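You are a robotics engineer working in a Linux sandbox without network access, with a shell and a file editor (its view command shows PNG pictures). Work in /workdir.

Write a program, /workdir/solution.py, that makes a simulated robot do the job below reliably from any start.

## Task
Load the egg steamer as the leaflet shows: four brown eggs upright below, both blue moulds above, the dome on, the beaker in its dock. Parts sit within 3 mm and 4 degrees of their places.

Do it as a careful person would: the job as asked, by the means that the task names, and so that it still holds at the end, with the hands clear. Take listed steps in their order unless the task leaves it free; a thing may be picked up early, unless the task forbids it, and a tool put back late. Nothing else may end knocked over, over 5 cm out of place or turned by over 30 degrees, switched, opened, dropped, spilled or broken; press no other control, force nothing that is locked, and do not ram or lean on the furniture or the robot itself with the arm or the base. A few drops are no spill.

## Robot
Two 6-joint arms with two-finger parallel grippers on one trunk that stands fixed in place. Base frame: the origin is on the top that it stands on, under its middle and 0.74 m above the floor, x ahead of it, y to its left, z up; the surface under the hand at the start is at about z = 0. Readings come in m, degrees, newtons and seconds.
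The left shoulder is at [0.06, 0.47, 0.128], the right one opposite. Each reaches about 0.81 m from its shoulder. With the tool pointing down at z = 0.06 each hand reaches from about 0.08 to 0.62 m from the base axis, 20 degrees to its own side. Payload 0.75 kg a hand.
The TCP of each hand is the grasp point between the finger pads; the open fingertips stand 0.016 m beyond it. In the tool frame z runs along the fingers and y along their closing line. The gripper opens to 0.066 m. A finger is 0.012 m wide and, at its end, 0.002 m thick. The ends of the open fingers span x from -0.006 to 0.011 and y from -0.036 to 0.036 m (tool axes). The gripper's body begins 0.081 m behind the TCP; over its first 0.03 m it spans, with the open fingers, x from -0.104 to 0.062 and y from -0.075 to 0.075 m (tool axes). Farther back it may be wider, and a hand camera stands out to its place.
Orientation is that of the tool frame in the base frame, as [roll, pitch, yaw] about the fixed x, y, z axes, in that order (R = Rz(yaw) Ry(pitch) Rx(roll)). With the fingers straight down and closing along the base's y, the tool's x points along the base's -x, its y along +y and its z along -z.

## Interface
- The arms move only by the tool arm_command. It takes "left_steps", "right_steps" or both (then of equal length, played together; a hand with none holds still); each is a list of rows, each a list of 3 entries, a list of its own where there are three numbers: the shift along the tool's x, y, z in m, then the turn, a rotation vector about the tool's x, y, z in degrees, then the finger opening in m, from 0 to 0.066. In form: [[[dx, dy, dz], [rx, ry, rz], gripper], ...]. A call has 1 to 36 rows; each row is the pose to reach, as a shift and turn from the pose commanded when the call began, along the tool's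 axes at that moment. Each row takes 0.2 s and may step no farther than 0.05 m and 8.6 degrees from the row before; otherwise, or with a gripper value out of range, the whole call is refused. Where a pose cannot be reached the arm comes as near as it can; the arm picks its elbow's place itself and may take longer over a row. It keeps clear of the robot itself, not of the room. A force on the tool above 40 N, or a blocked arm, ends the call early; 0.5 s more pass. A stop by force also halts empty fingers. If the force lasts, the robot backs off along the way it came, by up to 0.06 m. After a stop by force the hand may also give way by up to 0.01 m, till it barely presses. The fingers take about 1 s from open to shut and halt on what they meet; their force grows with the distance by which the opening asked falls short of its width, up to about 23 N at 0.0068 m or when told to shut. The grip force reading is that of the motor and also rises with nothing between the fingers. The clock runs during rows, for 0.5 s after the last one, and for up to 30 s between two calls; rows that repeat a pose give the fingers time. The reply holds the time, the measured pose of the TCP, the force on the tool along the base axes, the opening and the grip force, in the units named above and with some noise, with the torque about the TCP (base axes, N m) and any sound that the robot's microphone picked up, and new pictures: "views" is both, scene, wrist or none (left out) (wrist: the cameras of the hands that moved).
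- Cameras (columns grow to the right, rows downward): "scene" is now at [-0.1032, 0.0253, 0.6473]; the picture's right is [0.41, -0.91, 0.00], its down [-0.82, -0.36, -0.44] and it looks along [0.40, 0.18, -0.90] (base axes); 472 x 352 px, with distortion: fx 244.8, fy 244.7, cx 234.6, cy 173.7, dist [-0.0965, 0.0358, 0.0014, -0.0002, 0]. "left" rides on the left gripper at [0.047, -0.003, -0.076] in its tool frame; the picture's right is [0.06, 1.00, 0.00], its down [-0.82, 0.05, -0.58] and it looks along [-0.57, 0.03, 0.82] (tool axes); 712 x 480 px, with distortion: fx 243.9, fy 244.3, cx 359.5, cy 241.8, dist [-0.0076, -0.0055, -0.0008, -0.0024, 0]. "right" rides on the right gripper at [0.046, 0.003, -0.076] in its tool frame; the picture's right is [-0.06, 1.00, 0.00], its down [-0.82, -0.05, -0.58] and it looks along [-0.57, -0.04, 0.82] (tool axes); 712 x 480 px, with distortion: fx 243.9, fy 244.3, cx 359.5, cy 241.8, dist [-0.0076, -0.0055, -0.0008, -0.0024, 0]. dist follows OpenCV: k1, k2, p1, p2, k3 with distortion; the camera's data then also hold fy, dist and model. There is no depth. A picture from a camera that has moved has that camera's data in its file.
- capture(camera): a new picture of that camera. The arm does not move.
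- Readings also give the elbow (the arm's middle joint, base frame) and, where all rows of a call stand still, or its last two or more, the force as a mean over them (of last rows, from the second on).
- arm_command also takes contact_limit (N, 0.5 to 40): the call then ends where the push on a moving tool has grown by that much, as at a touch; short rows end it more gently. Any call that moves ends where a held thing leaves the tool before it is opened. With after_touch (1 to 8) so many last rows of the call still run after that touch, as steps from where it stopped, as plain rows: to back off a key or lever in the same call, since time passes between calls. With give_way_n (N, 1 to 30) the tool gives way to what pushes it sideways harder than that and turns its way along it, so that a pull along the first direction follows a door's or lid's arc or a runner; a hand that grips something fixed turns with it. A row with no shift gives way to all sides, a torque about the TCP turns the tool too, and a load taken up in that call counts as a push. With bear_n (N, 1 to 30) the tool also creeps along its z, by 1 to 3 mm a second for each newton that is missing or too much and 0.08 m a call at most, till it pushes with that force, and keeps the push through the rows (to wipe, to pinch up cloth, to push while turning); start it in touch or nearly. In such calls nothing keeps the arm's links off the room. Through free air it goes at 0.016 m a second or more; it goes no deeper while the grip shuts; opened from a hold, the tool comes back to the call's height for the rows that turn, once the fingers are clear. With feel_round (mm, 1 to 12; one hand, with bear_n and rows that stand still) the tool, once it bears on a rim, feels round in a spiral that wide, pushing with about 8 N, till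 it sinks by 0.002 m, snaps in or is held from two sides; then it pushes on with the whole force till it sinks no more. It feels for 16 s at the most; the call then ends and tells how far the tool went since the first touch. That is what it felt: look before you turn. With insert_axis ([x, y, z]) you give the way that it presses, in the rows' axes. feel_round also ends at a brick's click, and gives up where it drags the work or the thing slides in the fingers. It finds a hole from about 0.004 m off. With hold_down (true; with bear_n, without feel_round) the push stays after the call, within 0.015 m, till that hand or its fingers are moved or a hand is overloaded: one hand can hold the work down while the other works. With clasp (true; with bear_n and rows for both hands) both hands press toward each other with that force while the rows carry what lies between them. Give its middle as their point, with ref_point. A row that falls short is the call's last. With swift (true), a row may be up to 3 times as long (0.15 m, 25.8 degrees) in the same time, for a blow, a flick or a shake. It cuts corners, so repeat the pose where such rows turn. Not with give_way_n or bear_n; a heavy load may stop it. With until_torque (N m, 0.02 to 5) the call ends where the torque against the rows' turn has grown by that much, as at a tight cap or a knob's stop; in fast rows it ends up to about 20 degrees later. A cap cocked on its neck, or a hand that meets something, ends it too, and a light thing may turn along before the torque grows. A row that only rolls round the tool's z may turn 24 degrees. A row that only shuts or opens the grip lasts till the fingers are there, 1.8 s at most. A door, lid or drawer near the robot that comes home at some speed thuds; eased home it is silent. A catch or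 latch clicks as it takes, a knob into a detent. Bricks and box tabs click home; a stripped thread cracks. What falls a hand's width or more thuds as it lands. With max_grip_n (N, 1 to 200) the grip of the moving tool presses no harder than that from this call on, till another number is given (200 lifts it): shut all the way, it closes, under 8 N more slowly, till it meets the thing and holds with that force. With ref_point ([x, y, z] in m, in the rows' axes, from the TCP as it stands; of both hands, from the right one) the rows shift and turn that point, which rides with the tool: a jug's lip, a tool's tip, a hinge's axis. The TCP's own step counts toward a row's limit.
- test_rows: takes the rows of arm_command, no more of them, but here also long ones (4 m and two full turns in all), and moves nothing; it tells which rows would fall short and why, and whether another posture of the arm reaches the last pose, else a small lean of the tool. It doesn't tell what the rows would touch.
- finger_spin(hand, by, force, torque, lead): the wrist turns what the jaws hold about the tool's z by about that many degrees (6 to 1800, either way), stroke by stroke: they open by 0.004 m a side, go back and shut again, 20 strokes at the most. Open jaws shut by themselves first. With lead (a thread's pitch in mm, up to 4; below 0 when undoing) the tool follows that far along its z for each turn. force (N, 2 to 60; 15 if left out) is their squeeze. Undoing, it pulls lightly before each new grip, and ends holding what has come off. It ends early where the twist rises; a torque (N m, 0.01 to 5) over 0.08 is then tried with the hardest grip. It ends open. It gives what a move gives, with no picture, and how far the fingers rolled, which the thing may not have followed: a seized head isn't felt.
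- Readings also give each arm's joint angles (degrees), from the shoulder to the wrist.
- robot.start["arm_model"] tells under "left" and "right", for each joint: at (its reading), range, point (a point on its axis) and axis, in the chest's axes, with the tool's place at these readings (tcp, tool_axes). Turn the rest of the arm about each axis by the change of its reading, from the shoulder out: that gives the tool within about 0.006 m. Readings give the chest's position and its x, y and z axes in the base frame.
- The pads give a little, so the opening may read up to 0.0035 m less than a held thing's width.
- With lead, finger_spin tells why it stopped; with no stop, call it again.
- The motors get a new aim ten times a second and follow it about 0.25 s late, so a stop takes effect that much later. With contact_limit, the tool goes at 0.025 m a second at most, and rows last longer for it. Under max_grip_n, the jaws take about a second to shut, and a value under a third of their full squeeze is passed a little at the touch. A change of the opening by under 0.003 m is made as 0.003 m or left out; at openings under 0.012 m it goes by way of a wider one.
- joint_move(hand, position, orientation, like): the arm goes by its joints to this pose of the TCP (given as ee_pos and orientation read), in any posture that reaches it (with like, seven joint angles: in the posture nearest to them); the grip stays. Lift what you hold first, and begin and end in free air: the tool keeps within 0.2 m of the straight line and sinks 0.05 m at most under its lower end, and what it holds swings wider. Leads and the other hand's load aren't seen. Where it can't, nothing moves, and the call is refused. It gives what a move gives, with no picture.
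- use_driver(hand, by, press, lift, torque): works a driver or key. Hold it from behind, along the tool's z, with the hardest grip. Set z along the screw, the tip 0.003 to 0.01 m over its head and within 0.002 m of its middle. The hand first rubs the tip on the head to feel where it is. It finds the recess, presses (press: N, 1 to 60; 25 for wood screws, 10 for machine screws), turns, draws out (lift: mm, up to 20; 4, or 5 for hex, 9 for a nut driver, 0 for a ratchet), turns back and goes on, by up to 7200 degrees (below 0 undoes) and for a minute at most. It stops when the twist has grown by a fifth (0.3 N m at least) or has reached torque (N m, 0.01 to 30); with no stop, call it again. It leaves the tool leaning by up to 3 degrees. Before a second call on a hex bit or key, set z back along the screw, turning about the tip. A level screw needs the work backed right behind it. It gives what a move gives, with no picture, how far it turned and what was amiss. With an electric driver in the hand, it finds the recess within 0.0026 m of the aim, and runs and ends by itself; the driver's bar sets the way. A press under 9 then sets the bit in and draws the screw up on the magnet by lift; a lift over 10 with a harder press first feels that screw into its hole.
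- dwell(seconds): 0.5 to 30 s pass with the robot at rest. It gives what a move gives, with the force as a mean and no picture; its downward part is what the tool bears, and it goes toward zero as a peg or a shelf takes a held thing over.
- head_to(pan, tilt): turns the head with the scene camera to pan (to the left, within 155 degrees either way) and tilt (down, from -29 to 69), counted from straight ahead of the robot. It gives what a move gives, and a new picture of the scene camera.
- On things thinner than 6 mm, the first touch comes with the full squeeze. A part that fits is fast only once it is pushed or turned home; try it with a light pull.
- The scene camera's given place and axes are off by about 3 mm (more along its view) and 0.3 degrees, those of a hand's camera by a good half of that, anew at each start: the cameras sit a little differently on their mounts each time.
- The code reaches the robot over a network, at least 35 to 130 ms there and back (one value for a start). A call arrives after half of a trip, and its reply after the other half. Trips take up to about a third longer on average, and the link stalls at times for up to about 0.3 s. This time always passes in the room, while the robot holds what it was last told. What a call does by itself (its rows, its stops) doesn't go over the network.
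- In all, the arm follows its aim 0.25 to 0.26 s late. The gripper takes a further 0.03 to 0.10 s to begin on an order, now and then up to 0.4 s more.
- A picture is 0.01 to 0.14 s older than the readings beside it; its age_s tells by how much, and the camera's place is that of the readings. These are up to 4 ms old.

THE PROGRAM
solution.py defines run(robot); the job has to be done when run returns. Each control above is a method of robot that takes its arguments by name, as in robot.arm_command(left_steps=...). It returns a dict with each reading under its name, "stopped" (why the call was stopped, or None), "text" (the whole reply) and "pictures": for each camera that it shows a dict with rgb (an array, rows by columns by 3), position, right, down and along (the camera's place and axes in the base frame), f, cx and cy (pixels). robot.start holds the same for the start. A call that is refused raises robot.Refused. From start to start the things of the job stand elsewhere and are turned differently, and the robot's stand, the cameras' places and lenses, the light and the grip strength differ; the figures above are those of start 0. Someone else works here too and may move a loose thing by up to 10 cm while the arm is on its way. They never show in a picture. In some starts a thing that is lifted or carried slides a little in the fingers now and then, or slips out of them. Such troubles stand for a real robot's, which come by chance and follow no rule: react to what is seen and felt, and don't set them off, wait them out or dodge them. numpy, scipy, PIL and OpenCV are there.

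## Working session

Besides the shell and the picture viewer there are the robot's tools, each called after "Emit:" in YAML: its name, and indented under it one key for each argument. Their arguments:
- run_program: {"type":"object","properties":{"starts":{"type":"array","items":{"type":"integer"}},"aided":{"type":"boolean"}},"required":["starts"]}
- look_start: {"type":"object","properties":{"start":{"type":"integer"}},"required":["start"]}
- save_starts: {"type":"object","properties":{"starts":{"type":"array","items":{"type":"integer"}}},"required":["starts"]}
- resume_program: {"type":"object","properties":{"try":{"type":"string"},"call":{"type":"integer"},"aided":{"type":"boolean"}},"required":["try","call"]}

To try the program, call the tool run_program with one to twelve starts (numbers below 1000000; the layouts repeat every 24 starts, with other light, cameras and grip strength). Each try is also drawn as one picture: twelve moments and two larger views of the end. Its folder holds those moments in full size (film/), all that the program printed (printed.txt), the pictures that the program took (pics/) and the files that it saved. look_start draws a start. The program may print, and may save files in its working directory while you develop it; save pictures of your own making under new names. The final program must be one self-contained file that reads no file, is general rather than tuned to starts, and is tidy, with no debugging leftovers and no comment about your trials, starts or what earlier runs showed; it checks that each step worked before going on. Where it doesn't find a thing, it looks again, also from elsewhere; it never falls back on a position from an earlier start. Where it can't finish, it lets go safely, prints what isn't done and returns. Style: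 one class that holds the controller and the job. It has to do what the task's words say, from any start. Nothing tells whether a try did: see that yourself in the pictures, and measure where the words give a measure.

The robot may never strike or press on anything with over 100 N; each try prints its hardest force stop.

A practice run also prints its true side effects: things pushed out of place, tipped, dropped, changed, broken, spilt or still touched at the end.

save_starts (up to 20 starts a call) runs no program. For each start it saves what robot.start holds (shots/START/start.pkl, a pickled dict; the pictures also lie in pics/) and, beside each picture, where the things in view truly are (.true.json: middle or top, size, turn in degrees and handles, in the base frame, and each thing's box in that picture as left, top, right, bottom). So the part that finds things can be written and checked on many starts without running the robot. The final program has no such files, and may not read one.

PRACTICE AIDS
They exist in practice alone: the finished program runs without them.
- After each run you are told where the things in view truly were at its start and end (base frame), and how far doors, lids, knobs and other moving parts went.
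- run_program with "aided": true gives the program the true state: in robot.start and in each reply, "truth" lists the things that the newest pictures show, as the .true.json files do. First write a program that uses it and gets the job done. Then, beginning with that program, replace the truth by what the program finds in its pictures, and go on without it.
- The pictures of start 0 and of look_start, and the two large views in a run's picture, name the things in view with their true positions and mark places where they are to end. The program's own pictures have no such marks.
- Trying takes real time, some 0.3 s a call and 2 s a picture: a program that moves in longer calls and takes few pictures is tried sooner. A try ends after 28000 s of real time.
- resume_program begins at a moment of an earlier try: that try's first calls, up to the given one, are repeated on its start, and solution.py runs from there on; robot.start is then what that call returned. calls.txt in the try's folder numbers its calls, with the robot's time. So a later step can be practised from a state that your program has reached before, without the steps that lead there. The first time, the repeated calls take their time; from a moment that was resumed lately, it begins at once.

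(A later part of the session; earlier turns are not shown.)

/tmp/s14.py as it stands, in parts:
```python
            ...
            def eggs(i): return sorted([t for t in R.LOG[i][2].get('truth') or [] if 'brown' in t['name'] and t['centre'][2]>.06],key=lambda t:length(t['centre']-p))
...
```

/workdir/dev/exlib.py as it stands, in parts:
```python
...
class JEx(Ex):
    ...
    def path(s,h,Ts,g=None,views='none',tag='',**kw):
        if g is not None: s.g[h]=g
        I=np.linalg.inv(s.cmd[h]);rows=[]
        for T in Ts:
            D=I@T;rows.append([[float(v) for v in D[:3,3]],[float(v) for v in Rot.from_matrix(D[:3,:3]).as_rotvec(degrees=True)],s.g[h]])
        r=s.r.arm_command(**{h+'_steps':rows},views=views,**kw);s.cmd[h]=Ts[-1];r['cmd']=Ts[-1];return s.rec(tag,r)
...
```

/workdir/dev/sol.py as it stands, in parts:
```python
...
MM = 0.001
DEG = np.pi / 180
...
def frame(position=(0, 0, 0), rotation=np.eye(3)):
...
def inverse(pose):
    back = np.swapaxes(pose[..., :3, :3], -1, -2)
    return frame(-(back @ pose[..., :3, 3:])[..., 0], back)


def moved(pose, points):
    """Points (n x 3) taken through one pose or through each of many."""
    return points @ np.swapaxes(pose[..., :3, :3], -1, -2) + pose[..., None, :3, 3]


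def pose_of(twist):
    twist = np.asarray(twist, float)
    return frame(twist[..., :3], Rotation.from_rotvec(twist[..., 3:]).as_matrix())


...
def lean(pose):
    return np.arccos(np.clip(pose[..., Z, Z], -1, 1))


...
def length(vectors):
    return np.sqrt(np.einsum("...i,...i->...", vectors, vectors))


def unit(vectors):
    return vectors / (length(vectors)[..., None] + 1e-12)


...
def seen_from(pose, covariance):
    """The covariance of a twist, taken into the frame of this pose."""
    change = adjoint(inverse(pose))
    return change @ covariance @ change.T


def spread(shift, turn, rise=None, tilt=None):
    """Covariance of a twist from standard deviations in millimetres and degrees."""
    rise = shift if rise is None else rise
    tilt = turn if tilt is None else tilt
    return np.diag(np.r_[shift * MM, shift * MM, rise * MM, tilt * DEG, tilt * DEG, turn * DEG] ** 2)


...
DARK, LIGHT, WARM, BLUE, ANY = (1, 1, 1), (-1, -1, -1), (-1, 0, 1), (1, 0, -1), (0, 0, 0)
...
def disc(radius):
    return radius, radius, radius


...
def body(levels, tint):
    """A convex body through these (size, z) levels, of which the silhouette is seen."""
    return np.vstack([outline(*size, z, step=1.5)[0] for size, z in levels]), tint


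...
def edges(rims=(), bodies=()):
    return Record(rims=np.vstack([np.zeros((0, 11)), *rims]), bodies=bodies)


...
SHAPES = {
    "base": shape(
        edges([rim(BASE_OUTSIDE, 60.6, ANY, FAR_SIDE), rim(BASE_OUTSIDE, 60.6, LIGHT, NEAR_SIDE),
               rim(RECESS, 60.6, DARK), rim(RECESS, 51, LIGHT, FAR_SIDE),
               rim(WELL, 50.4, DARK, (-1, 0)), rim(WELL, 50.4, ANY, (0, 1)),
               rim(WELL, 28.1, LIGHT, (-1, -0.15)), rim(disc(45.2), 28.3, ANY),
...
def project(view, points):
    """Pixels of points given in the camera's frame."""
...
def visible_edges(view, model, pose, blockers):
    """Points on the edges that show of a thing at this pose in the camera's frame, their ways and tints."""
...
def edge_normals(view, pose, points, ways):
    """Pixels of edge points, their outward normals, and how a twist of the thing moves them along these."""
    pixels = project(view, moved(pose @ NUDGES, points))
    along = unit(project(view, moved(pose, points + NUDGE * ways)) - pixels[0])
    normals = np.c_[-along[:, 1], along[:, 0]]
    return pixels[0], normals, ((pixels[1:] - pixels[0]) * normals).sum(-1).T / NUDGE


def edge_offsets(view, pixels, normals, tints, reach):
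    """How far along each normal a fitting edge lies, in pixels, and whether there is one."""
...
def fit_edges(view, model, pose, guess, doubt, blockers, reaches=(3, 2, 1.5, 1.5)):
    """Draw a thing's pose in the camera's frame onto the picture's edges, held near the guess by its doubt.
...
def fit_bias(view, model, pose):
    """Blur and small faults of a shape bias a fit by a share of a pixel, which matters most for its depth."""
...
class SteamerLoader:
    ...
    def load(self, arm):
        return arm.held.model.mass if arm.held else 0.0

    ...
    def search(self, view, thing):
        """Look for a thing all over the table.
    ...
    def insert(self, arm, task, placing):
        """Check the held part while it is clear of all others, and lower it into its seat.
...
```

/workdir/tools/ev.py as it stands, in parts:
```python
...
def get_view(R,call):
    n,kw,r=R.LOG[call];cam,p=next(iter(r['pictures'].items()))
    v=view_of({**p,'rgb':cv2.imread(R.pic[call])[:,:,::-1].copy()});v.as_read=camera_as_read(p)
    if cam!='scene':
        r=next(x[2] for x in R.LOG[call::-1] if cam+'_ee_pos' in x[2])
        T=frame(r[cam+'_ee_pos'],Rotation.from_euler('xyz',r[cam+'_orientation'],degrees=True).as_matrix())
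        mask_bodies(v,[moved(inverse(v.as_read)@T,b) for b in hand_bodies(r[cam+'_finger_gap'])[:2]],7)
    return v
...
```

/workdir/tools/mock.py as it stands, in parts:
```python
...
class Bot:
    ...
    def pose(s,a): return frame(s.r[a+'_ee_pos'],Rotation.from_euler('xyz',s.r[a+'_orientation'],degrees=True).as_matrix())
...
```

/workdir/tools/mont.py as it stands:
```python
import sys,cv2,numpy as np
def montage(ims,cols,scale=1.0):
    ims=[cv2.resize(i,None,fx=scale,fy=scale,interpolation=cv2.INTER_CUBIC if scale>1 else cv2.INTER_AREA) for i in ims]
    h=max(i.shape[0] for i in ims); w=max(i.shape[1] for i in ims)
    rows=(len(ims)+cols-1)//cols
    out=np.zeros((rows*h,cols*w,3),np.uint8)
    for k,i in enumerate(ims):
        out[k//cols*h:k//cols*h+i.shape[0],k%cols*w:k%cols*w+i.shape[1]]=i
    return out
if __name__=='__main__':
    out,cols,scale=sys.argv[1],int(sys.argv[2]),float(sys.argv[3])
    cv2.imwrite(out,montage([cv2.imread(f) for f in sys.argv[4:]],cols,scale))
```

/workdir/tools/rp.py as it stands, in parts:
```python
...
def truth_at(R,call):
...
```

```bash
cd /workdir; cat tools/ev.py; cat tools/rp.py; grep -n "mould" -i dev/src/p2_shapes.py; sed -n 1,95p dev/src/p3_vision.py
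```

```text
"""ev.py RUN call[:kind|full] ... -> v/a.png"""
from dv import *
import glob,sol,os;sys.modules['solution']=sol
def load(run):
    d=glob.glob(f'/workdir/runs/{run}*')[0];LOG,EV=pickle.load(open(d+'/log.pkl','rb'))
    files=sorted(f for f in glob.glob(d+'/pics/*.png') if not os.path.basename(f).startswith('000_'))
    caps=[i for i,(n,kw,r) in enumerate(LOG) if i and r['pictures']]
    assert len(files)==len(caps),(len(files),len(caps))
    return Record(d=d,LOG=LOG,EV=EV,pic=dict(zip(caps,files)))
def get_view(R,call):
    n,kw,r=R.LOG[call];cam,p=next(iter(r['pictures'].items()))
    v=view_of({**p,'rgb':cv2.imread(R.pic[call])[:,:,::-1].copy()});v.as_read=camera_as_read(p)
    if cam!='scene':
        r=next(x[2] for x in R.LOG[call::-1] if cam+'_ee_pos' in x[2])
        T=frame(r[cam+'_ee_pos'],Rotation.from_euler('xyz',r[cam+'_orientation'],degrees=True).as_matrix())
        mask_bodies(v,[moved(inverse(v.as_read)@T,b) for b in hand_bodies(r[cam+'_finger_gap'])[:2]],7)
    return v
def blk(e,pose): return [(inverse(P)@pose,SHAPES[k].solids) for k,P in e['others'] if len(SHAPES[k].solids)]
if __name__=='__main__':
    R=load(sys.argv[1]);ims=[];W=int(os.environ.get('W',620))
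    for a in sys.argv[2:]:
        call,kind=(a.split(':')+[''])[:2];call=int(call);v=get_view(R,call);items=[]
        for e in R.EV:
            if e['ev']=='measure' and e['call']==call and kind in('',e['kind']):
                P=e['fits'][-1].pose if e['fits'] else e['guess'];items.append((e['kind'],P,blk(e,P)))
        im=overlay(v,items,3,'auto' if kind and items else None);s=min(W/im.shape[1],W*.75/im.shape[0]);im=cv2.resize(im,None,fx=s,fy=s,interpolation=cv2.INTER_AREA)
        cv2.putText(im,a,(3,14),0,.5,(0,255,255),1);ims.append(im)
    cv2.imwrite('/workdir/v/a.png',montage(ims,min(len(ims),1280//W)))
"""replay helper: job, view at a call of an aided run, things at true poses"""
from ev import *
class Bot:
    Refused=Exception
    def __init__(s,R):
        s.start=dict(R.LOG[0][2]); s.start['pictures']={c:{**p,'rgb':cv2.imread(f'{R.d}/pics/000_{c}.png')[:,:,::-1].copy()} for c,p in s.start['pictures'].items()}
    def capture(s,camera): return s.reply
def truth_at(R,call):
    T={}
    for n,kw,r in R.LOG[:call+1]:
        ts=[t for t in r.get('truth') or [] if t['name'] in KIND]
        for t in ts:
            k=KIND[t['name']];L=T.setdefault(k,[]);c=np.array(t['centre'])
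            d=[length(np.array(o['centre'])-c) if not any(o is u for u in ts) else 9 for o in L]
            if len(L)<SOUGHT[k][0] and (not d or min(d)>.02): L.append(t)
            elif min(d)<9: L[int(np.argmin(d))]=t
    return T
def state(R,call,calibrated=True):
    bot=Bot(R);j=SteamerLoader(bot)
    for n,kw,r in R.LOG[1:call+1]: j.note(r)
    ev=[e for e in R.EV if e['ev']=='fit' and e['call']<=call]
    if calibrated and ev: j.errors=ev[-1]['errors'].copy(); j.doubt[:42,:42]*=0.02
    n,kw,r=R.LOG[call];cam,p=next(iter(r['pictures'].items()))
    bot.reply={'pictures':{cam:{**p,'rgb':cv2.imread(R.pic[call])[:,:,::-1].copy()}}}
    v=j.look({'left':j.arms[0],'right':j.arms[1],'scene':None}[cam])
    for k,L in truth_at(R,call).items():
        for th,t in zip([x for x in j.things if x.kind==k],L):
            j.assume(th,true_things([t])[0][1],spread(1,1));th.true=t;th.fresh=False
    return j,v
174:    "mould": shape(
# ---------------------------------------------------------------------------- vision

EDGE_WAYS = 8
NUDGE = 1e-5
NUDGES = pose_of(np.vstack([np.zeros(6), NUDGE * np.eye(6)]))


def camera_as_read(picture):
    axes = np.array([picture["right"], picture["down"], picture["along"]]).T
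    return frame(picture["position"], Rotation.from_matrix(axes).as_matrix())


def view_of(picture):
    """A picture's lens and pixels. The maps made from it are added when they are first needed."""
    smooth = cv2.GaussianBlur(picture["rgb"].astype(np.float32), (0, 0), 0.6)
    grain = float(np.median(length(smooth[::4, 1::4] - smooth[::4, :-1:4][:, :smooth[:, 1::4].shape[1]])))
    return Record(focal=np.array([picture["f"], picture["fy"]]), centre=np.array([picture["cx"], picture["cy"]]),
                  distortion=picture["dist"], smooth=smooth, faintest=max(1.6, 1.5 * grain),
                  masked=np.zeros(smooth.shape[:2], np.uint8), edge_map=None, colour_maps=None)


def project(view, points):
    """Pixels of points given in the camera's frame."""
    flat = points[..., :2] / np.maximum(points[..., 2:], 0.004)
    k1, k2, p1, p2, k3 = view.distortion
    bent = flat * np.minimum(1, 1.8 / (length(flat)[..., None] + 1e-9))
    x, y = bent[..., X], bent[..., Y]
    r2 = x * x + y * y
    gain = 1 + r2 * (k1 + r2 * (k2 + r2 * k3))
    skew = np.stack([2 * p1 * x * y + p2 * (r2 + 2 * x * x), p1 * (r2 + 2 * y * y) + 2 * p2 * x * y], -1)
    return (flat * gain[..., None] + skew) * view.focal + view.centre


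def cells(view, pixels):
    rows, columns = view.masked.shape
    return (np.clip(pixels[..., 1] + 0.5, 0, rows - 1).astype(int),
            np.clip(pixels[..., 0] + 0.5, 0, columns - 1).astype(int))


def in_sight(view, pixels):
    inside = ((pixels > 3) & (pixels < np.array(view.masked.shape[::-1]) - 4)).all(-1)
    return inside & (view.masked[cells(view, pixels)] == 0)


def mask_bodies(view, bodies, border):
    """Leave out of the view what these convex bodies (points in the camera's frame) cover."""
    for points in bodies:
        if (points[:, Z] > 0.01).any():
            hull = cv2.convexHull(np.clip(project(view, points), -5000, 5000).astype(np.int32))
            cv2.fillConvexPoly(view.masked, hull, 1)
            cv2.polylines(view.masked, [hull], True, 1, 2 * border)


def silhouette(points, eye):
    """Evenly spaced points round a convex body as the eye sees it, and the way the outline runs at each."""
    sight = unit(points.mean(0) - eye)
    across = unit(np.cross(sight, (0.6, 0.8, 0.01)))
    rays = points - eye
    flat = rays @ np.c_[across, np.cross(across, sight)] / np.maximum(rays @ sight, 0.004)[:, None]
    hull = cv2.convexHull(flat.astype(np.float32), returnPoints=False)[:, 0]
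    corners, flat = points[np.r_[hull, hull[0]]], flat[np.r_[hull, hull[0]]]
    run = np.r_[0, np.cumsum(length(np.diff(flat, axis=0)))] * length(points.mean(0) - eye)
    marks = np.linspace(0, run[-1], max(40, int(run[-1] / (4 * MM))), endpoint=False)
    behind, here, ahead = (np.stack([np.interp((marks + step) % run[-1], run, axis) for axis in corners.T], -1)
                           for step in (-1.5 * MM, 0, 1.5 * MM))
    return here, unit(ahead - behind)


def unblocked(points, eye, blockers):
    """Blockers are (pose of this thing in their frame, their solids)."""
    free = np.ones(len(points), bool)
    for into, solids in blockers:
        free &= ~hidden_by(solids, moved(into, points), moved(into, eye[None])[0], 0.8 * MM)
    return free


def visible_edges(view, model, pose, blockers):
    """Points on the edges that show of a thing at this pose in the camera's frame, their ways and tints."""
    eye = inverse(pose)[:3, 3]
    drawing = model.far if length(eye) / view.focal[0] > 1.7 * MM and unit(eye)[Z] > 0.5 else model.near
    rims = drawing.rims
    facing = (unit(eye - rims[:, :3]) * rims[:, 3:6]).sum(1)
    rims = rims[(facing >= rims[:, 9]) & (facing <= rims[:, 10]) & (eye[Z] > rims[:, Z])]
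    rims = rims[~hidden_by(model.solids, rims[:, :3], eye, -0.5 * MM)]
    rows = [np.c_[rims[:, :3], np.cross((0, 0, 1), rims[:, 3:6]), rims[:, 6:9]]]
    for points, tint in drawing.bodies:
        points, ways = silhouette(points, eye)
        rows.append(np.c_[points, ways, np.tile(tint, (len(points), 1))])
    rows = np.vstack(rows)
    rows = rows[in_sight(view, project(view, moved(pose, rows[:, :3])))]
    rows = rows[unblocked(rows[:, :3], eye, blockers)]
    return rows[:, :3], rows[:, 3:6], rows[:, 6:]


def edge_normals(view, pose, points, ways):
```

```bash
cd /workdir; sed -n 1,200p dev/src/p2_shapes.py
```

```text
# ---------------------------------------------------------------------------- shapes

# How the colour changes when an edge is crossed from the inside to the outside.
DARK, LIGHT, WARM, BLUE, ANY = (1, 1, 1), (-1, -1, -1), (-1, 0, 1), (1, 0, -1), (0, 0, 0)
# Which part of a rim makes an edge: the range of the cosine between its outward way and the camera.
ALL_ROUND, FAR_SIDE, NEAR_SIDE = (-1, 1), (-1, -0.03), (0.12, 1)
SOLID = 1000

# Colours against the table's, as logarithms of red/green, blue/green and green: mean and deviation.
COLOURS = {
    "table": ((0.0, 0.0, -0.1), (0.03, 0.035, 0.2)),
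    "cream": ((0.13, -0.2, -0.1), (0.04, 0.07, 0.3)),
    "paper": ((0.115, -0.1, 0.0), (0.03, 0.03, 0.25)),
    "steel": ((0.13, -0.08, -0.7), (0.035, 0.035, 0.6)),
    "grey": ((0.02, -0.025, -0.82), (0.03, 0.03, 0.24)),
    "teal": ((-0.045, -0.015, -0.62), (0.03, 0.03, 0.18)),
    "black": ((0.06, -0.03, -1.6), (0.1, 0.1, 0.35)),
    "shell": ((0.45, -0.52, -0.3), (0.09, 0.09, 0.35)),
    "brown": ((0.47, -0.54, -0.38), (0.08, 0.08, 0.3)),
    "wood": ((0.31, -0.44, -0.19), (0.05, 0.06, 0.25)),
    "yolk or blue": (((0.15, -0.57, 0.15), (-0.5, 0.39, -0.85)), ((0.09, 0.18, 0.16), (0.1, 0.06, 0.4))),
    "amber": ((0.45, -1.05, -0.6), (0.18, 0.42, 0.5)),
}
# What a colour has to be told from, if not just the table.
RIVALS = {"table": [], "brown": ["table", "wood"]}


def outline(half_x, half_y, corner, z, at=(0, 0), step=5.0):
    """Points round a level rounded rectangle, and the outward way at each."""
    points, outward = [], []
    corners = np.array([(1, 1), (-1, 1), (-1, -1), (1, -1), (1, 1)]) * (half_x - corner, half_y - corner)
    for side, (first, second) in enumerate(zip(corners, corners[1:])):
        count = max(6, round(corner * np.pi / 2 / step))
        straight = round(length(second - first) / step)
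        angles = (side + np.r_[(np.arange(count) + 0.5) / count, np.ones(straight)]) * np.pi / 2
        share = np.r_[np.zeros(count), (np.arange(straight) + 0.5) / max(straight, 1)]
        outward.append(np.c_[np.cos(angles), np.sin(angles), 0 * angles])
        points.append(np.c_[first + share[:, None] * (second - first) + at, 0 * angles + z] + corner * outward[-1])
    return np.vstack(points) * MM, np.vstack(outward)


def disc(radius):
    return radius, radius, radius


def rim(size, z, tint, facing=ALL_ROUND, at=(0, 0)):
    """Rows of point, outward way, tint and facing range for an edge that lies level in the part."""
    points, outward = outline(*size, z, at)
    return np.c_[points, outward, np.tile(tint + facing, (len(points), 1))]


def body(levels, tint):
    """A convex body through these (size, z) levels, of which the silhouette is seen."""
    return np.vstack([outline(*size, z, step=1.5)[0] for size, z in levels]), tint


def solid(size, bottom, top, wall=SOLID, at=(0, 0)):
    """An upright rounded block, or a tube if it has a wall."""
    return np.array([*at, *size, bottom, top, wall]) * MM


def patch(colour, points, weight=1.0):
    """Points that show a colour or, with a weight below zero, don't."""
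    return colour, np.array(points, float) * MM, weight


def ring(size, z, at=(0, 0)):
    return outline(*size, z, at, step=20)[0] / MM


def edges(rims=(), bodies=()):
    return Record(rims=np.vstack([np.zeros((0, 11)), *rims]), bodies=bodies)


def shape(near, far=None, solids=(), glass=(), patches=(), period=0.0, mass=0.05, nod=0.0, lying=()):
    """Near and far are the edges that show from close by, and from high above and afar.

    Solids hide what lies behind them and glass doesn't. A period of 0 marks a round thing.
    Nod is how far (degrees) a picture may deceive about its lean toward the camera.
    For a thing that may topple, lying lists its tilts and the heights of its middle then.
    """
    blocks = np.array([*solids, *glass])
    middle = frame((0, 0, blocks[:, 6].max() / 2))
    toppled = [frame((0, 0, height * MM), about(Z, turn * DEG) @ about(Y, tilt * DEG)) @ inverse(middle)
               for tilt, height in lying for turn in range(0, 360, 45)]
    return Record(near=near, far=far or near, solids=blocks[:len(solids)], blocks=blocks, patches=patches,
                  middle=middle, toppled=toppled, period=period * DEG, mass=mass, nod=nod * DEG,
                  height=blocks[:, 6].max(),
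                  radius=(length(blocks[:, :2]) + length(blocks[:, 2:4] - blocks[:, 4:5]) + blocks[:, 4]).max(),
                  skin=np.vstack([outline(*block[2:5] / MM, z / MM, block[:2] / MM, step=15)[0]
                                  for block in blocks for z in block[5:7]]))


BASE_OUTSIDE, RECESS, WELL = (79, 73, 33), (72.85, 66.85, 27), (64.7, 58.7, 18.7)
TRAY, TIER_INSIDE = (71, 65, 25.2), (68.05, 62.05, 22.3)
PAN, PAN_INSIDE, DOME = (62.5, 56.5, 16.7), (59.9, 53.9, 14.1), (67, 61, 21)
DOCK = (103.6, 0)
RACK_HOLES = list(itertools.product((-34, 34), (-30, 30)))
HOLDER_HOLES = list(itertools.product((-34, 34), (-34, 34)))
TIER_RINGS = [(-36, 0), (36, 0)]
EGG_LEVELS = [(disc(21.65 * np.sqrt(1 - up ** 2) * (1 + 0.07 * up + 0.025 * up ** 2)), 28 + 28 * up)
              for up in np.sin(np.linspace(-1.52, 1.52, 40))]
BEAKER_LEVELS = [(disc(15), 0), (disc(18.1), 60)]
DOME_KNOB = [(disc(14), 51.7), (disc(14), 63.5), (disc(11), 67)]
HOLDER = (61, 61, 14)
LEAFLET_SLOPE = 0.506


def leaflet_points(across, heights):
    return np.array([(LEAFLET_SLOPE * z, y, z) for y, z in grid(across, heights)])


SHAPES = {
    "base": shape(
        edges([rim(BASE_OUTSIDE, 60.6, ANY, FAR_SIDE), rim(BASE_OUTSIDE, 60.6, LIGHT, NEAR_SIDE),
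               rim(RECESS, 60.6, DARK), rim(RECESS, 51, LIGHT, FAR_SIDE),
               rim(WELL, 50.4, DARK, (-1, 0)), rim(WELL, 50.4, ANY, (0, 1)),
               rim(WELL, 28.1, LIGHT, (-1, -0.15)), rim(disc(45.2), 28.3, ANY),
               rim(disc(20.85), 27.7, ANY, at=DOCK), rim(disc(16.95), 27.7, DARK, at=DOCK)]),
        edges([rim(BASE_OUTSIDE, 60.6, LIGHT, NEAR_SIDE), rim(disc(45.2), 28.3, BLUE),
               rim(disc(15), 27.7, DARK, at=DOCK), rim(disc(20.9), 0, WARM, NEAR_SIDE, DOCK)],
              [body([(BASE_OUTSIDE, 0), (BASE_OUTSIDE, 60.6)], ANY)]),
        solids=[solid(BASE_OUTSIDE, 50.4, 60.6, 6), solid(BASE_OUTSIDE, 28, 50.4, 14.3), solid(BASE_OUTSIDE, 0, 28),
                solid(disc(21), 0, 27.7, 4, DOCK)],
        patches=[patch("cream", ring((76, 70, 30), 61)), patch("cream", ring((62, 56, 18), 51)),
                 patch("paper", ring(disc(25), 29.3), 0.4), patch("cream", ring(disc(15), 22, DOCK), 1.5),
                 patch("cream", ring((150, 100, 50), 15, (10, 0)), -0.5)],
        period=360),
    "pan": shape(
        edges([rim(PAN, 19, ANY), rim(PAN_INSIDE, 18.85, ANY), rim(PAN_INSIDE, 4.1, ANY, (-1, -0.2))]),
        edges([], [body([(PAN, 0), (PAN, 19)], ANY)]),
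        solids=[solid(PAN, 3, 19, 2.7), solid(PAN, 0, 3)],
        patches=[patch("steel", ring((52, 46, 10), 12)), patch("steel", ring(disc(25), 12), 0.5),
                 patch("steel", ring((76, 70, 25), 10), -1)],
        period=180, mass=0.1),
    "rack": shape(
        edges([rim(TRAY, 3.8, ANY, (-1, 0)), rim(TRAY, 0.2, ANY, (0, 1))]
              + [rim(disc(19), z, tint, side, at) for at in RACK_HOLES
                 for z, tint, side in ((3.8, ANY, (0, 1)), (4.1, DARK, (-1, -0.25)), (0.4, ANY, (-1, 0)))]),
        edges([rim(TRAY, 2, ANY)] + [rim(disc(18.3), 2, ANY, at=at) for at in RACK_HOLES]),
        solids=[solid(TRAY, -0.3, 0), solid(disc(6), 4, 36), solid(disc(8), 36, 50)],
        glass=[solid(TRAY, 0, 4)],
        patches=[patch("grey", ring((64, 58, 20), 3)), patch("grey", ring((30, 3, 3), 3), 0.4),
                 patch("grey", np.vstack([ring(disc(7), 2, at)[::4] for at in RACK_HOLES]), -1),
                 patch("grey", ring((82, 76, 32), 0), -0.5)],
        period=180),
    "tier": shape(
        edges([rim(TRAY, 63, DARK, FAR_SIDE), rim(TIER_INSIDE, 63, DARK, (-1, -0.15)),
               rim(TIER_INSIDE, 56.5, LIGHT, (-1, -0.3))]
              + [rim(disc(20.05), 60.85, DARK, (-1, -0.15), at) for at in TIER_RINGS]
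              + [rim(disc(22.45), 60.85, LIGHT, (0.15, 1), at) for at in TIER_RINGS]
              + [rim(disc(22.45), 56.4, DARK, (0.4, 1), at) for at in TIER_RINGS]
              + [rim((25.25, 1.85, 1.85), 55.8, DARK, (-1, -0.1), (0, y)) for y in (-48, -40, -32, 32, 40, 48)]),
        edges([rim(disc(20), 58, ANY, at=at) for at in TIER_RINGS], [body([(TRAY, 0), (TRAY, 63)], DARK)]),
        solids=[solid(TRAY, 53, 55.8), solid(TRAY, 55.8, 63, 2.9), solid(disc(6.5), 55.8, 89)],
        glass=[solid(TRAY, 0, 53, 3)],
        patches=[patch("grey", ring((62, 56, 18), 62)), patch("grey", ring((34, 26, 10), 60)),
                 patch("grey", ring((84, 78, 34), 62), -0.7)],
        period=180, mass=0.12),
    "dome": shape(
        edges([rim((64, 58, 18), 0, ANY, (-1, -0.2))], [body([(DOME, 0), (DOME, 43)], ANY), body(DOME_KNOB, DARK)]),
        edges([], [body([(DOME, 0), (DOME, 42)], ANY), body(DOME_KNOB, DARK)]),
        solids=[solid(disc(7), 45, 51), solid(disc(14), 51, 67)],
        glass=[solid(DOME, 0, 45)],
        patches=[patch("teal", ring((56, 50, 15), 25)), patch("black", ring(disc(6), 60), 0.7),
                 patch("teal", ring((88, 82, 32), 25), -0.5)],
        period=180, mass=0.09),
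    "egg": shape(
        edges([], [body(EGG_LEVELS, WARM)]),
        solids=[solid(disc(14.5), 0, 8), solid(disc(19), 8, 16), solid(disc(21.7), 16, 46), solid(disc(17), 46, 56)],
        patches=[patch("shell", np.vstack([ring(disc(13), 28)[::2], ring(disc(5), 38)[::6], ring(disc(5), 18)[::6]])),
                 patch("brown", ring(disc(32), 28), -0.6)],
        mass=0.06, nod=4, lying=[(102, 22), (45, 21)]),
    "mould": shape(
        edges([rim(disc(21.8), 30, WARM, (0, 1)), rim(disc(21.7), 28.5, WARM, (-1, 0))],
              [body([(disc(18.3), 0), (disc(24.05), 30)], BLUE)]),
        edges([rim(disc(21), 29, WARM), rim(disc(18), 0, DARK, (0.25, 1))]),
        solids=[solid(disc(17), 0, 12), solid(disc(24), 24, 27), solid(disc(24), 27, 30, 2)],
        glass=[solid(disc(22), 10, 24)],
        patches=[patch("yolk or blue", ring(disc(13), 28)), patch("yolk or blue", ring(disc(34), 20), -0.6)],
        mass=0.04, lying=[(79, 20.8)]),
    "beaker": shape(
        edges([rim(disc(15), 60, DARK), rim(disc(18.1), 60, LIGHT, (0.2, 1)), rim(disc(12.5), 4, BLUE)],
              [body(BEAKER_LEVELS, WARM)]),
        edges([rim(disc(13), 60, DARK)], [body(BEAKER_LEVELS, WARM)]),
        solids=[solid(disc(16), 0, 30, 3), solid(disc(18), 30, 60, 3)],
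        patches=[patch("amber", np.vstack([ring(disc(9), z)[::3] for z in (15, 35, 55)])),
                 patch("amber", ring(disc(36), 35), -0.5)],
        mass=0.02, lying=[(87, 16.6)]),
    "holder": shape(
        edges([rim(HOLDER, 19, WARM, FAR_SIDE), rim(HOLDER, 0, WARM, NEAR_SIDE)]
              + [rim(disc(19), 19, DARK, FAR_SIDE, at) for at in HOLDER_HOLES]),
        solids=[solid(HOLDER, 0, 19)],
        patches=[patch("wood", ring((56, 56, 14), 19)), patch("wood", ring((72, 72, 20), 12), -1),
                 patch("wood", np.vstack([grid([0], range(-50, 51, 10), [19]), grid(range(-50, 51, 10), [0], [19])]))],
        period=90),
    "leaflet": shape(
        edges([], [(leaflet_points((-210, 210), (0, 265)) * MM, ANY)]),
        glass=[solid((150, 210, 1), 0, z + 24, at=(150 + LEAFLET_SLOPE * z, 0)) for z in range(0, 265, 24)],
        patches=[patch("paper", leaflet_points(range(-200, 201, 40), range(10, 260, 40))),
```

```bash
cd /workdir; W=420 python3 tools/ev.py 049_start121 214:mould 217:mould 221:mould 225:mould 229:mould && cp v/a.png v/b.png; W=420 python3 tools/ev.py 049_start131 285:mould 289:mould 296:mould 300:mould
```

```text
(no output)
```

View /workdir/v/b.png

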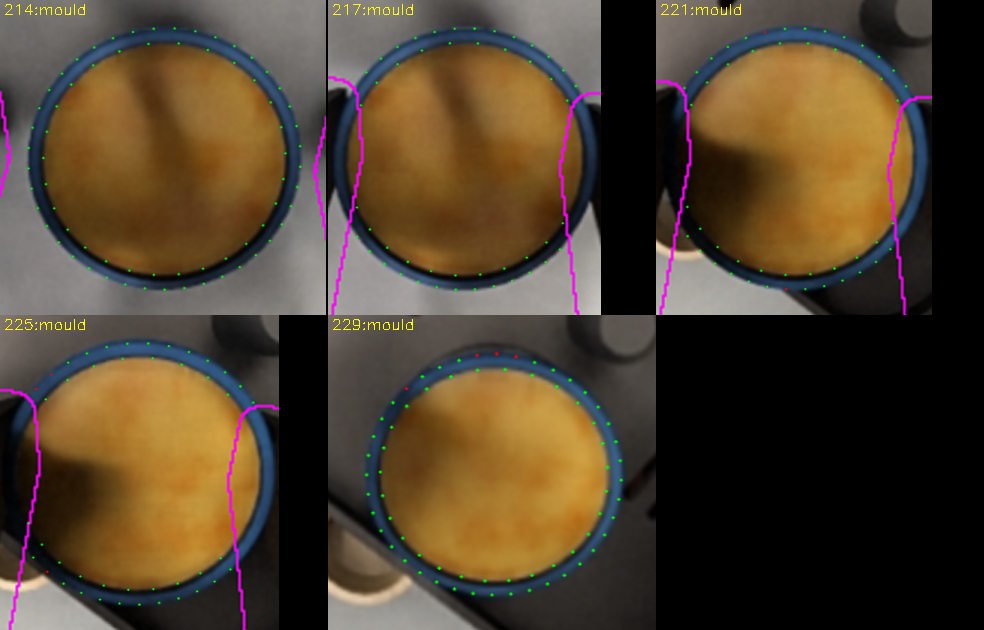

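View /workdir/v/a.png

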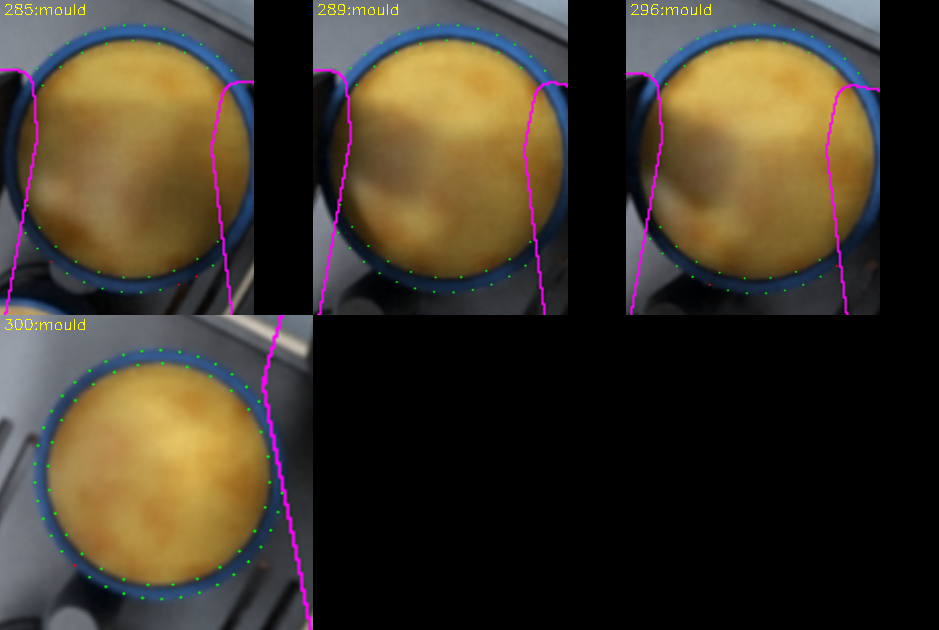

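```bash
cd /workdir; cat > /tmp/s57.py <<'E'
import sys; sys.path.insert(0,'/workdir/tools')
from rp import *
import glob,os,re,collections
kind=sys.argv[1]
rows=[]
for d in sorted(sum((glob.glob('/workdir/runs/'+p+'*') for p in sys.argv[2:]),[])):
    R=load(os.path.basename(d))
    for e in R.EV:
        if e['ev']=='fit' and e['kind']==kind and e['arm']:
            T=truth_at(R,e['call'])
            P=e['camera']@e['fit'].pose
            c=(P@SHAPES[kind].middle)[:3,3]
            t=min(T[kind],key=lambda t:length(np.array(t['centre'])-c))
            if t['tilt']>0: continue
            off=np.degrees(np.arccos(unit(e['camera'][:3,3]-c)[2]))
            f=e['fit'];b=f.slopes@fit_bias(Record(focal=[244]),SHAPES[kind],f.pose)@f.slopes.T+np.eye(6)
            info=f.slopes.T@np.linalg.inv(b)@f.slopes+np.linalg.inv(spread(10,10))
            sd=np.sqrt(np.diag(np.linalg.inv(info))[3:5].sum())/DEG
            rows.append((e['held'],c[2]>0.1 and not e['held'],off,lean(P)/DEG,lean(e['place'])/DEG,sd,(c-t['centre'])[2]/MM))
rows=np.array(rows)
for held,seated,name in ((1,0,'held'),(0,1,'seated'),(0,0,'table')):
    for a,b in zip((0,10,15,20,25,30,35,45),(10,15,20,25,30,35,45,90)):
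        r=rows[(rows[:,0]==held)&(rows[:,1]==seated)&(rows[:,2]>=a)&(rows[:,2]<b)]
        if len(r): print(name,a,b,len(r),'fit tilt rms %.1f max %.1f | prior rms %.1f | model sd %.1f | z mean %.1f sd %.1f'%(np.sqrt((r[:,3]**2).mean()),r[:,3].max(),np.sqrt((r[:,4]**2).mean()),r[:,5].mean(),r[:,6].mean(),r[:,6].std()))
E
python3 /tmp/s57.py mould 037 038 047 048 049; cat runs/04[789]*/trace.txt | grep "PUT.*mould" | python3 -c "
import sys,re,collections
C=collections.Counter()
for l in sys.stdin:
    j=list(map(float,re.search(r'joints \[(.*?)\]',l)[1].split()));C[round((j[1]+j[2]+j[4]-185)/12)*12]+=1
print(sorted(C.items()))"
```

```text
held 10 15 1 fit tilt rms 2.8 max 2.8 | prior rms 0.0 | model sd 2.0 | z mean -2.1 sd 0.0
held 15 20 3 fit tilt rms 5.5 max 6.1 | prior rms 0.2 | model sd 1.8 | z mean -2.9 sd 0.5
held 20 25 11 fit tilt rms 2.1 max 3.1 | prior rms 0.3 | model sd 1.5 | z mean -1.4 sd 0.9
held 25 30 83 fit tilt rms 1.6 max 3.5 | prior rms 0.4 | model sd 1.4 | z mean -1.0 sd 0.9
held 30 35 2 fit tilt rms 1.1 max 1.3 | prior rms 0.3 | model sd 1.4 | z mean -1.0 sd 0.4
held 35 45 36 fit tilt rms 1.3 max 1.8 | prior rms 0.3 | model sd 1.4 | z mean -1.3 sd 0.5
held 45 90 1 fit tilt rms 0.4 max 0.4 | prior rms 0.3 | model sd 1.4 | z mean -0.2 sd 0.0
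seated 0 10 1 fit tilt rms 3.2 max 3.2 | prior rms 0.3 | model sd 3.3 | z mean -1.5 sd 0.0
seated 10 15 3 fit tilt rms 1.0 max 1.3 | prior rms 1.6 | model sd 1.9 | z mean -0.8 sd 0.3
seated 15 20 49 fit tilt rms 0.7 max 1.1 | prior rms 0.9 | model sd 1.7 | z mean -0.3 sd 0.7
seated 20 25 24 fit tilt rms 0.8 max 1.5 | prior rms 0.7 | model sd 1.6 | z mean -0.3 sd 0.7
seated 25 30 1 fit tilt rms 0.3 max 0.3 | prior rms 1.2 | model sd 1.6 | z mean 0.5 sd 0.0
seated 30 35 2 fit tilt rms 0.7 max 0.9 | prior rms 0.4 | model sd 1.5 | z mean -0.2 sd 0.1
table 0 10 3 fit tilt rms 0.6 max 0.7 | prior rms 0.0 | model sd 3.4 | z mean -0.4 sd 0.2
table 10 15 9 fit tilt rms 0.7 max 1.4 | prior rms 0.0 | model sd 2.0 | z mean -0.5 sd 0.4
table 15 20 109 fit tilt rms 0.8 max 1.9 | prior rms 0.0 | model sd 1.7 | z mean 0.1 sd 0.8
table 20 25 13 fit tilt rms 0.6 max 1.0 | prior rms 0.0 | model sd 1.5 | z mean 0.2 sd 0.6
table 25 30 97 fit tilt rms 0.7 max 1.3 | prior rms 0.0 | model sd 1.5 | z mean -0.3 sd 0.8
table 35 45 25 fit tilt rms 0.6 max 0.9 | prior rms 0.0 | model sd 1.4 | z mean -0.4 sd 0.6
[(-12, 20), (0, 48), (12, 3), (24, 4)]
```

```bash
cd /workdir; cat > /tmp/s58.py <<'E'
import sys; sys.path.insert(0,'/workdir/tools')
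from rp import *
import glob,os,re,collections
kind=sys.argv[1]
rows=[]
for d in sorted(sum((glob.glob('/workdir/runs/'+p+'*') for p in sys.argv[2:]),[])):
    R=load(os.path.basename(d))
    for e in R.EV:
        if e['ev']=='fit' and e['kind']==kind and e['arm']:
            T=truth_at(R,e['call']); f=e['fit']
            # the picture's own say: weak prior only
            W=np.linalg.inv(spread(5,12))
            tw=np.linalg.solve(f.slopes.T@f.slopes+W,f.slopes.T@f.pulls)
            P=e['camera']@f.pose@pose_of(tw)
            c=(P@SHAPES[kind].middle)[:3,3]
            t=min(T[kind],key=lambda t:length(np.array(t['centre'])-c))
            if t['tilt']>0: continue
            s=unit(e['camera'][:3,3]-c);off=np.degrees(np.arccos(s[2]));h=unit(s*[1,1,0]);l=np.cross((0,0,1),h)
            rows.append((e['held'],t['centre'][2]>SHAPES[kind].height/2+.02 and not e['held'],off,P[:3,2]@h/DEG,P[:3,2]@l/DEG,(c-t['centre'])[2]/MM))
rows=np.array(rows)
for held,seated,name in ((1,0,'held'),(0,1,'seated'),(0,0,'table')):
    for a,b in zip((0,15,20,25,30,35,45),(15,20,25,30,35,45,90)):
        r=rows[(rows[:,0]==held)&(rows[:,1]==seated)&(rows[:,2]>=a)&(rows[:,2]<b)]
        if len(r)>2: print(name,a,b,len(r),'toward %.1f±%.1f  side %.1f±%.1f  z %.1f±%.1f'%tuple(x for k in (3,4,5) for x in (r[:,k].mean(),r[:,k].std())))
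E
python3 /tmp/s58.py mould 038 047 048 049; echo; python3 /tmp/s58.py egg 038 047 048 049
```

```text
held 15 20 3 toward 5.9±1.0  side -2.5±0.1  z -3.1±0.6
held 20 25 7 toward 1.3±1.3  side -0.3±0.7  z -1.2±1.0
held 25 30 75 toward 1.1±1.0  side -0.1±0.5  z -1.0±0.9
held 35 45 30 toward 1.3±0.2  side -0.0±0.3  z -1.4±0.5
seated 0 15 3 toward -0.2±0.5  side -0.0±0.9  z -0.7±0.3
seated 15 20 44 toward -0.2±0.3  side -0.3±0.6  z -0.3±0.6
seated 20 25 20 toward 0.3±0.5  side 0.1±0.5  z -0.3±0.6
table 0 15 12 toward -0.2±0.9  side 0.2±0.8  z -0.4±0.3
table 15 20 91 toward -0.2±0.7  side -0.2±0.5  z 0.0±0.8
table 20 25 11 toward 0.3±0.5  side -0.0±0.4  z 0.1±0.6
table 25 30 77 toward 0.5±0.3  side 0.0±0.3  z -0.3±0.9
table 35 45 20 toward 0.6±0.2  side 0.1±0.2  z -0.4±0.6

held 15 20 5 toward -0.1±2.3  side 0.0±1.3  z -0.4±0.5
held 25 30 191 toward -1.0±2.3  side 0.0±0.7  z -0.6±0.8
held 35 45 8 toward -1.3±0.7  side 0.5±1.1  z 0.6±0.7
held 45 90 19 toward -2.7±1.3  side -0.0±1.0  z 0.5±0.7
seated 0 15 14 toward -0.8±2.6  side -0.9±1.5  z -1.5±0.6
seated 15 20 54 toward -0.0±1.3  side -0.2±1.0  z -1.5±0.5
seated 20 25 11 toward 0.4±2.8  side 0.2±1.0  z -1.4±0.4
seated 25 30 11 toward -0.6±3.4  side 0.5±0.7  z -1.4±0.7
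seated 30 35 30 toward -0.2±3.9  side 0.0±1.6  z -1.8±0.8
seated 35 45 23 toward -3.4±2.2  side 0.2±0.9  z -1.9±0.6
table 0 15 15 toward 0.8±2.5  side 0.1±0.9  z -1.4±0.5
table 15 20 222 toward 0.1±1.1  side -0.0±0.6  z -1.4±1.2
table 20 25 88 toward -0.1±0.9  side 0.0±0.7  z -1.6±1.2
table 25 30 265 toward -0.9±1.8  side -0.2±0.7  z -0.6±1.0
table 30 35 5 toward -1.4±0.8  side 0.1±0.4  z -1.5±0.8
table 35 45 75 toward -1.7±1.2  side 0.3±0.5  z -0.3±0.9
table 45 90 41 toward -4.1±1.1  side 0.6±0.5  z -0.0±1.9
```

```bash
cd /workdir; cat > /tmp/s59.py <<'E'
import sys; sys.path.insert(0,'/workdir/tools')
from rp import *
import glob,os,re,collections
kind='egg';D=[]
for d in sorted(sum((glob.glob('/workdir/runs/'+p+'*') for p in sys.argv[1:]),[])):
    R=load(os.path.basename(d))
    for e in R.EV:
        if e['ev']=='fit' and e['kind']==kind and e['arm']:
            T=truth_at(R,e['call']); f=e['fit']
            P=e['camera']@f.pose
            c=(P@SHAPES[kind].middle)[:3,3]
            t=min(T[kind],key=lambda t:length(np.array(t['centre'])-c))
            if t['tilt']>0 or not e['held'] and f.match<0.7: continue
            off=np.degrees(np.arccos(unit(e['camera'][:3,3]-c)[2]))
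            seated=t['centre'][2]>.05 and not e['held']
            if off<30 and not seated and np.random.rand()>.25: continue
            v=get_view(R,e['call'])
            U=frame([c[0],c[1],t['centre'][2]-.028])
            px=project(v,moved(inverse(e['camera']),c[None]))[0]
            v.edge_map=v.colour_maps=None
            D.append(dict(v=v,cam=e['camera'],U=U,fit=P,off=off,held=e['held'],seated=seated,others=e['others'],name=(os.path.basename(d),e['call'])))
print(t)
for x in D: x['v'].smooth=x['v'].smooth.astype(np.float16)
pickle.dump(D,open('/tmp/eggs.pkl','wb'));print(len(D))
E
python3 /tmp/s59.py 048 049; ls -la /tmp/eggs.pkl; free -g | head -2
```

```text
{'name': 'brown egg', 'centre': [0.356, 0.115, 0.067], 'size': [0.043, 0.043, 0.056], 'yaw': -29.0, 'tilt': 0, 'foot_top_z': [0.039, 0.095]}
278
-rw-r--r-- 1 agent agent 665961167 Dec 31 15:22 /tmp/eggs.pkl
               total        used        free      shared  buff/cache   available
Mem:               3           0           2           0           1           3
```

```bash
cd /workdir; cat > /tmp/s60.py <<'E'
import sys; sys.path.insert(0,'/workdir/tools')
from dv import *
import sol
D=pickle.load(open('/tmp/eggs.pkl','rb'))
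def model(r,a,b,h=28,c=0):
    m=Record(**vars(SHAPES['egg']))
    L=[(disc(r*np.sqrt(1-u*u)*(1+a*u+b*u*u+c*u**3)),28+h*u) for u in np.sin(np.linspace(-1.52,1.52,40))]
    m.near=m.far=edges([],[body(L,WARM)]);return m
def test(m,label):
    rows=[]
    for x in D:
        v=x['v'];s16=v.smooth;v.smooth=s16.astype(np.float32)
        g=inverse(x['cam'])@x['U'];bl=[(inverse(P)@x['U'],SHAPES[k].blocks) for k,P in x['others'] if length(P[:3,3]-x['U'][:3,3])<.15]
        f=fit_edges(v,m,inverse(x['cam'])@x['fit'],g,seen_from(inverse(m.middle),spread(5,8)),bl);v.smooth=s16
        if not f or f.count<20: continue
        P=x['cam']@f.pose;c=(P@m.middle)[:3,3];s=unit(x['cam'][:3,3]-c);h=unit(s*[1,1,0]);l=np.cross((0,0,1),h)
        rows.append((0 if x['held'] else 1 if x['seated'] else 2,x['off'],P[:3,2]@h/DEG,P[:3,2]@l/DEG,(c[2]-x['U'][2,3]-.028)/MM,f.match))
    rows=np.array(rows);print(label,'match %.4f'%rows[:,5].mean())
    for k,name in enumerate(('held','seated','table')):
        for a,b in ((0,30),(30,40),(40,90)):
            r=rows[(rows[:,0]==k)&(rows[:,1]>=a)&(rows[:,1]<b)]
            if len(r)>4: print('  ',name,a,b,len(r),'toward %.1f±%.1f  side %.1f±%.1f  z %.1f±%.1f'%tuple(x for k in (2,3,4) for x in (r[:,k].mean(),r[:,k].std())))
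for p in eval(sys.argv[1]): test(model(*p),p)
E
python3 /tmp/s60.py "[(21.65,.07,.025),(21.45,.07,.025),(21.45,.07,0),(21.45,.03,0),(21.45,.07,0,28.4)]"
```

```text
(21.65, 0.07, 0.025) match 0.8854
   held 0 30 26 toward -0.1±2.3  side 0.0±1.1  z -0.4±0.8
   held 30 40 5 toward -1.1±0.5  side 1.5±1.3  z 0.2±0.6
   held 40 90 17 toward -2.5±0.8  side -0.1±1.2  z 0.5±0.7
   seated 0 30 30 toward -0.0±2.1  side 0.1±0.9  z -1.5±0.6
   seated 30 40 42 toward -1.4±4.4  side -0.1±1.9  z -1.9±0.7
   seated 40 90 9 toward -3.6±1.1  side -0.1±1.1  z -1.7±0.4
   table 0 30 78 toward -0.3±1.2  side -0.1±0.7  z -1.1±1.3
   table 30 40 44 toward -1.4±0.8  side 0.4±0.5  z -0.3±0.8
   table 40 90 27 toward -3.6±1.3  side 0.4±0.4  z -0.2±2.3
(21.45, 0.07, 0.025) match 0.8811
   held 0 30 26 toward 1.0±2.5  side -0.2±1.3  z 0.4±0.8
   held 30 40 5 toward -0.5±0.6  side 1.4±0.8  z 0.7±0.8
   held 40 90 17 toward -1.0±0.8  side -0.1±1.1  z 0.9±0.7
   seated 0 30 30 toward 0.1±2.6  side 0.8±4.0  z -0.5±1.3
   seated 30 40 42 toward -0.6±4.3  side -0.2±1.9  z -0.6±0.7
   seated 40 90 9 toward -2.1±2.5  side -0.4±1.1  z -0.6±0.4
   table 0 30 78 toward 0.2±1.0  side -0.1±0.7  z -0.1±1.3
   table 30 40 44 toward -0.3±0.8  side 0.4±0.6  z 0.5±0.7
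   table 40 90 27 toward -1.9±1.1  side 0.5±0.6  z 0.3±2.0
(21.45, 0.07, 0) match 0.8926
   held 0 30 26 toward -0.0±2.6  side -0.2±0.9  z 0.6±0.8
   held 30 40 5 toward -1.4±0.2  side 1.2±1.0  z 0.8±0.6
   held 40 90 17 toward -1.9±0.8  side 0.1±0.9  z 1.0±0.7
   seated 0 30 30 toward -0.2±2.0  side -0.1±1.0  z -0.0±0.6
   seated 30 40 42 toward -1.5±4.5  side -0.2±1.8  z -0.3±0.7
   seated 40 90 9 toward -3.8±1.1  side 0.1±0.9  z -0.5±0.4
   table 0 30 78 toward -0.5±1.3  side -0.1±0.7  z 0.1±1.3
   table 30 40 44 toward -1.2±0.9  side 0.4±0.5  z 0.8±0.7
   table 40 90 27 toward -2.8±0.7  side 0.4±0.4  z 0.5±1.9
(21.45, 0.03, 0) match 0.8801
   held 0 30 26 toward 1.5±2.9  side 0.2±1.7  z 1.3±1.2
   held 30 40 5 toward -0.1±1.0  side 1.3±1.3  z 1.3±0.7
   held 40 90 17 toward -1.4±1.3  side 0.2±0.4  z 1.1±0.7
   seated 0 30 30 toward 1.1±1.9  side -0.0±1.0  z 1.2±0.5
   seated 30 40 42 toward 1.1±3.7  side -0.0±1.7  z 1.0±0.6
   seated 40 90 9 toward 0.9±0.6  side 0.3±1.1  z 0.8±0.3
   table 0 30 78 toward 1.3±1.2  side -0.0±0.7  z 1.3±1.2
   table 30 40 44 toward 1.5±1.1  side 0.3±0.5  z 1.8±0.7
   table 40 90 27 toward 1.0±1.9  side 0.3±0.3  z 1.3±1.9
(21.45, 0.07, 0, 28.4) match 0.8922
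   held 0 30 26 toward 1.7±4.5  side 0.8±4.1  z 0.3±0.9
   held 30 40 5 toward -0.4±0.3  side 0.3±0.8  z 0.6±0.7
   held 40 90 17 toward 0.1±1.2  side -0.0±0.7  z 0.7±0.7
   seated 0 30 30 toward 0.6±2.1  side -0.0±0.9  z -0.1±0.5
   seated 30 40 42 toward -0.1±4.2  side -0.2±1.9  z -0.4±0.7
   seated 40 90 9 toward -1.9±1.9  side -0.1±0.7  z -0.6±0.4
   table 0 30 78 toward 0.5±1.2  side -0.0±0.7  z 0.0±1.2
   table 30 40 44 toward 0.4±0.9  side 0.3±0.5  z 0.6±0.7
   table 40 90 27 toward -0.4±0.7  side 0.4±0.4  z 0.3±1.9
```

```bash
cd /workdir; cat > /tmp/s61.py <<'E'
import sys; sys.path.insert(0,'/workdir/tools')
from dv import *
import sol
D=pickle.load(open('/tmp/eggs.pkl','rb'))
US=np.sin(np.linspace(-1.52,1.52,40))
def model(r,a,b,h=28):
    m=Record(**vars(SHAPES['egg']))
    L=[(disc(r*np.sqrt(1-u*u)*(1+a*u+b*u*u)),28+h*u) for u in US]
    m.near=m.far=edges([],[body(L,WARM)]);return m
m=model(21.45,.07,0,28.4)
B=np.linspace(-90,90,13);rows=[];A=np.zeros((13,13));bb=np.zeros(13)
for x in D:
    if x['held']: continue
    v=x['v'];s16=v.smooth;v.smooth=s16.astype(np.float32)
    g=inverse(x['cam'])@x['U'];bl=[(inverse(P)@x['U'],SHAPES[k].blocks) for k,P in x['others'] if length(P[:3,3]-x['U'][:3,3])<.15]
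    doubt=seen_from(inverse(m.middle),spread(3,.3,.6,.3))
    f=fit_edges(v,m,g,g,doubt,bl)
    if f and f.count>=20:
        pts,ways,tints=visible_edges(v,m,f.pose,bl);px,n,sl=edge_normals(v,f.pose,pts,ways);o,found=edge_offsets(v,px,n,tints,1.5)
        sc=length(moved(f.pose,pts))/244/MM
        lat=np.degrees(np.arcsin(np.clip((pts[:,2]/MM-28)/28.4,-1,1)))
        rows+=[(a,b,x['seated']) for a,b,c in zip(lat,o*sc,found) if c]
    v.smooth=s16
rows=np.array(rows)
for s in (0,1):
  for a in range(-60,80,10):
    r=rows[(rows[:,0]>=a)&(rows[:,0]<a+10)&(rows[:,2]==s),1]
    if len(r)>8: print(s,a,len(r),'%.2f'%np.median(r),'%.2f'%r.std())
E
python3 /tmp/s61.py
```

```text
0 -50 63 -0.03 0.13
0 -40 80 0.04 0.10
0 -30 377 0.00 0.13
0 -20 587 -0.00 0.15
0 -10 638 -0.03 0.13
0 0 566 0.00 0.09
0 10 579 0.04 0.09
0 20 828 0.01 0.07
0 30 790 -0.02 0.08
0 40 526 -0.02 0.06
0 50 384 -0.01 0.07
0 60 163 0.04 0.05
0 70 15 0.12 0.07
1 -30 294 0.01 0.48
1 -20 267 0.04 0.25
1 -10 384 -0.01 0.14
1 0 332 -0.02 0.13
1 10 320 0.01 0.10
1 20 479 -0.00 0.10
1 30 436 -0.01 0.15
1 40 349 -0.01 0.27
1 50 117 -0.01 0.16
```

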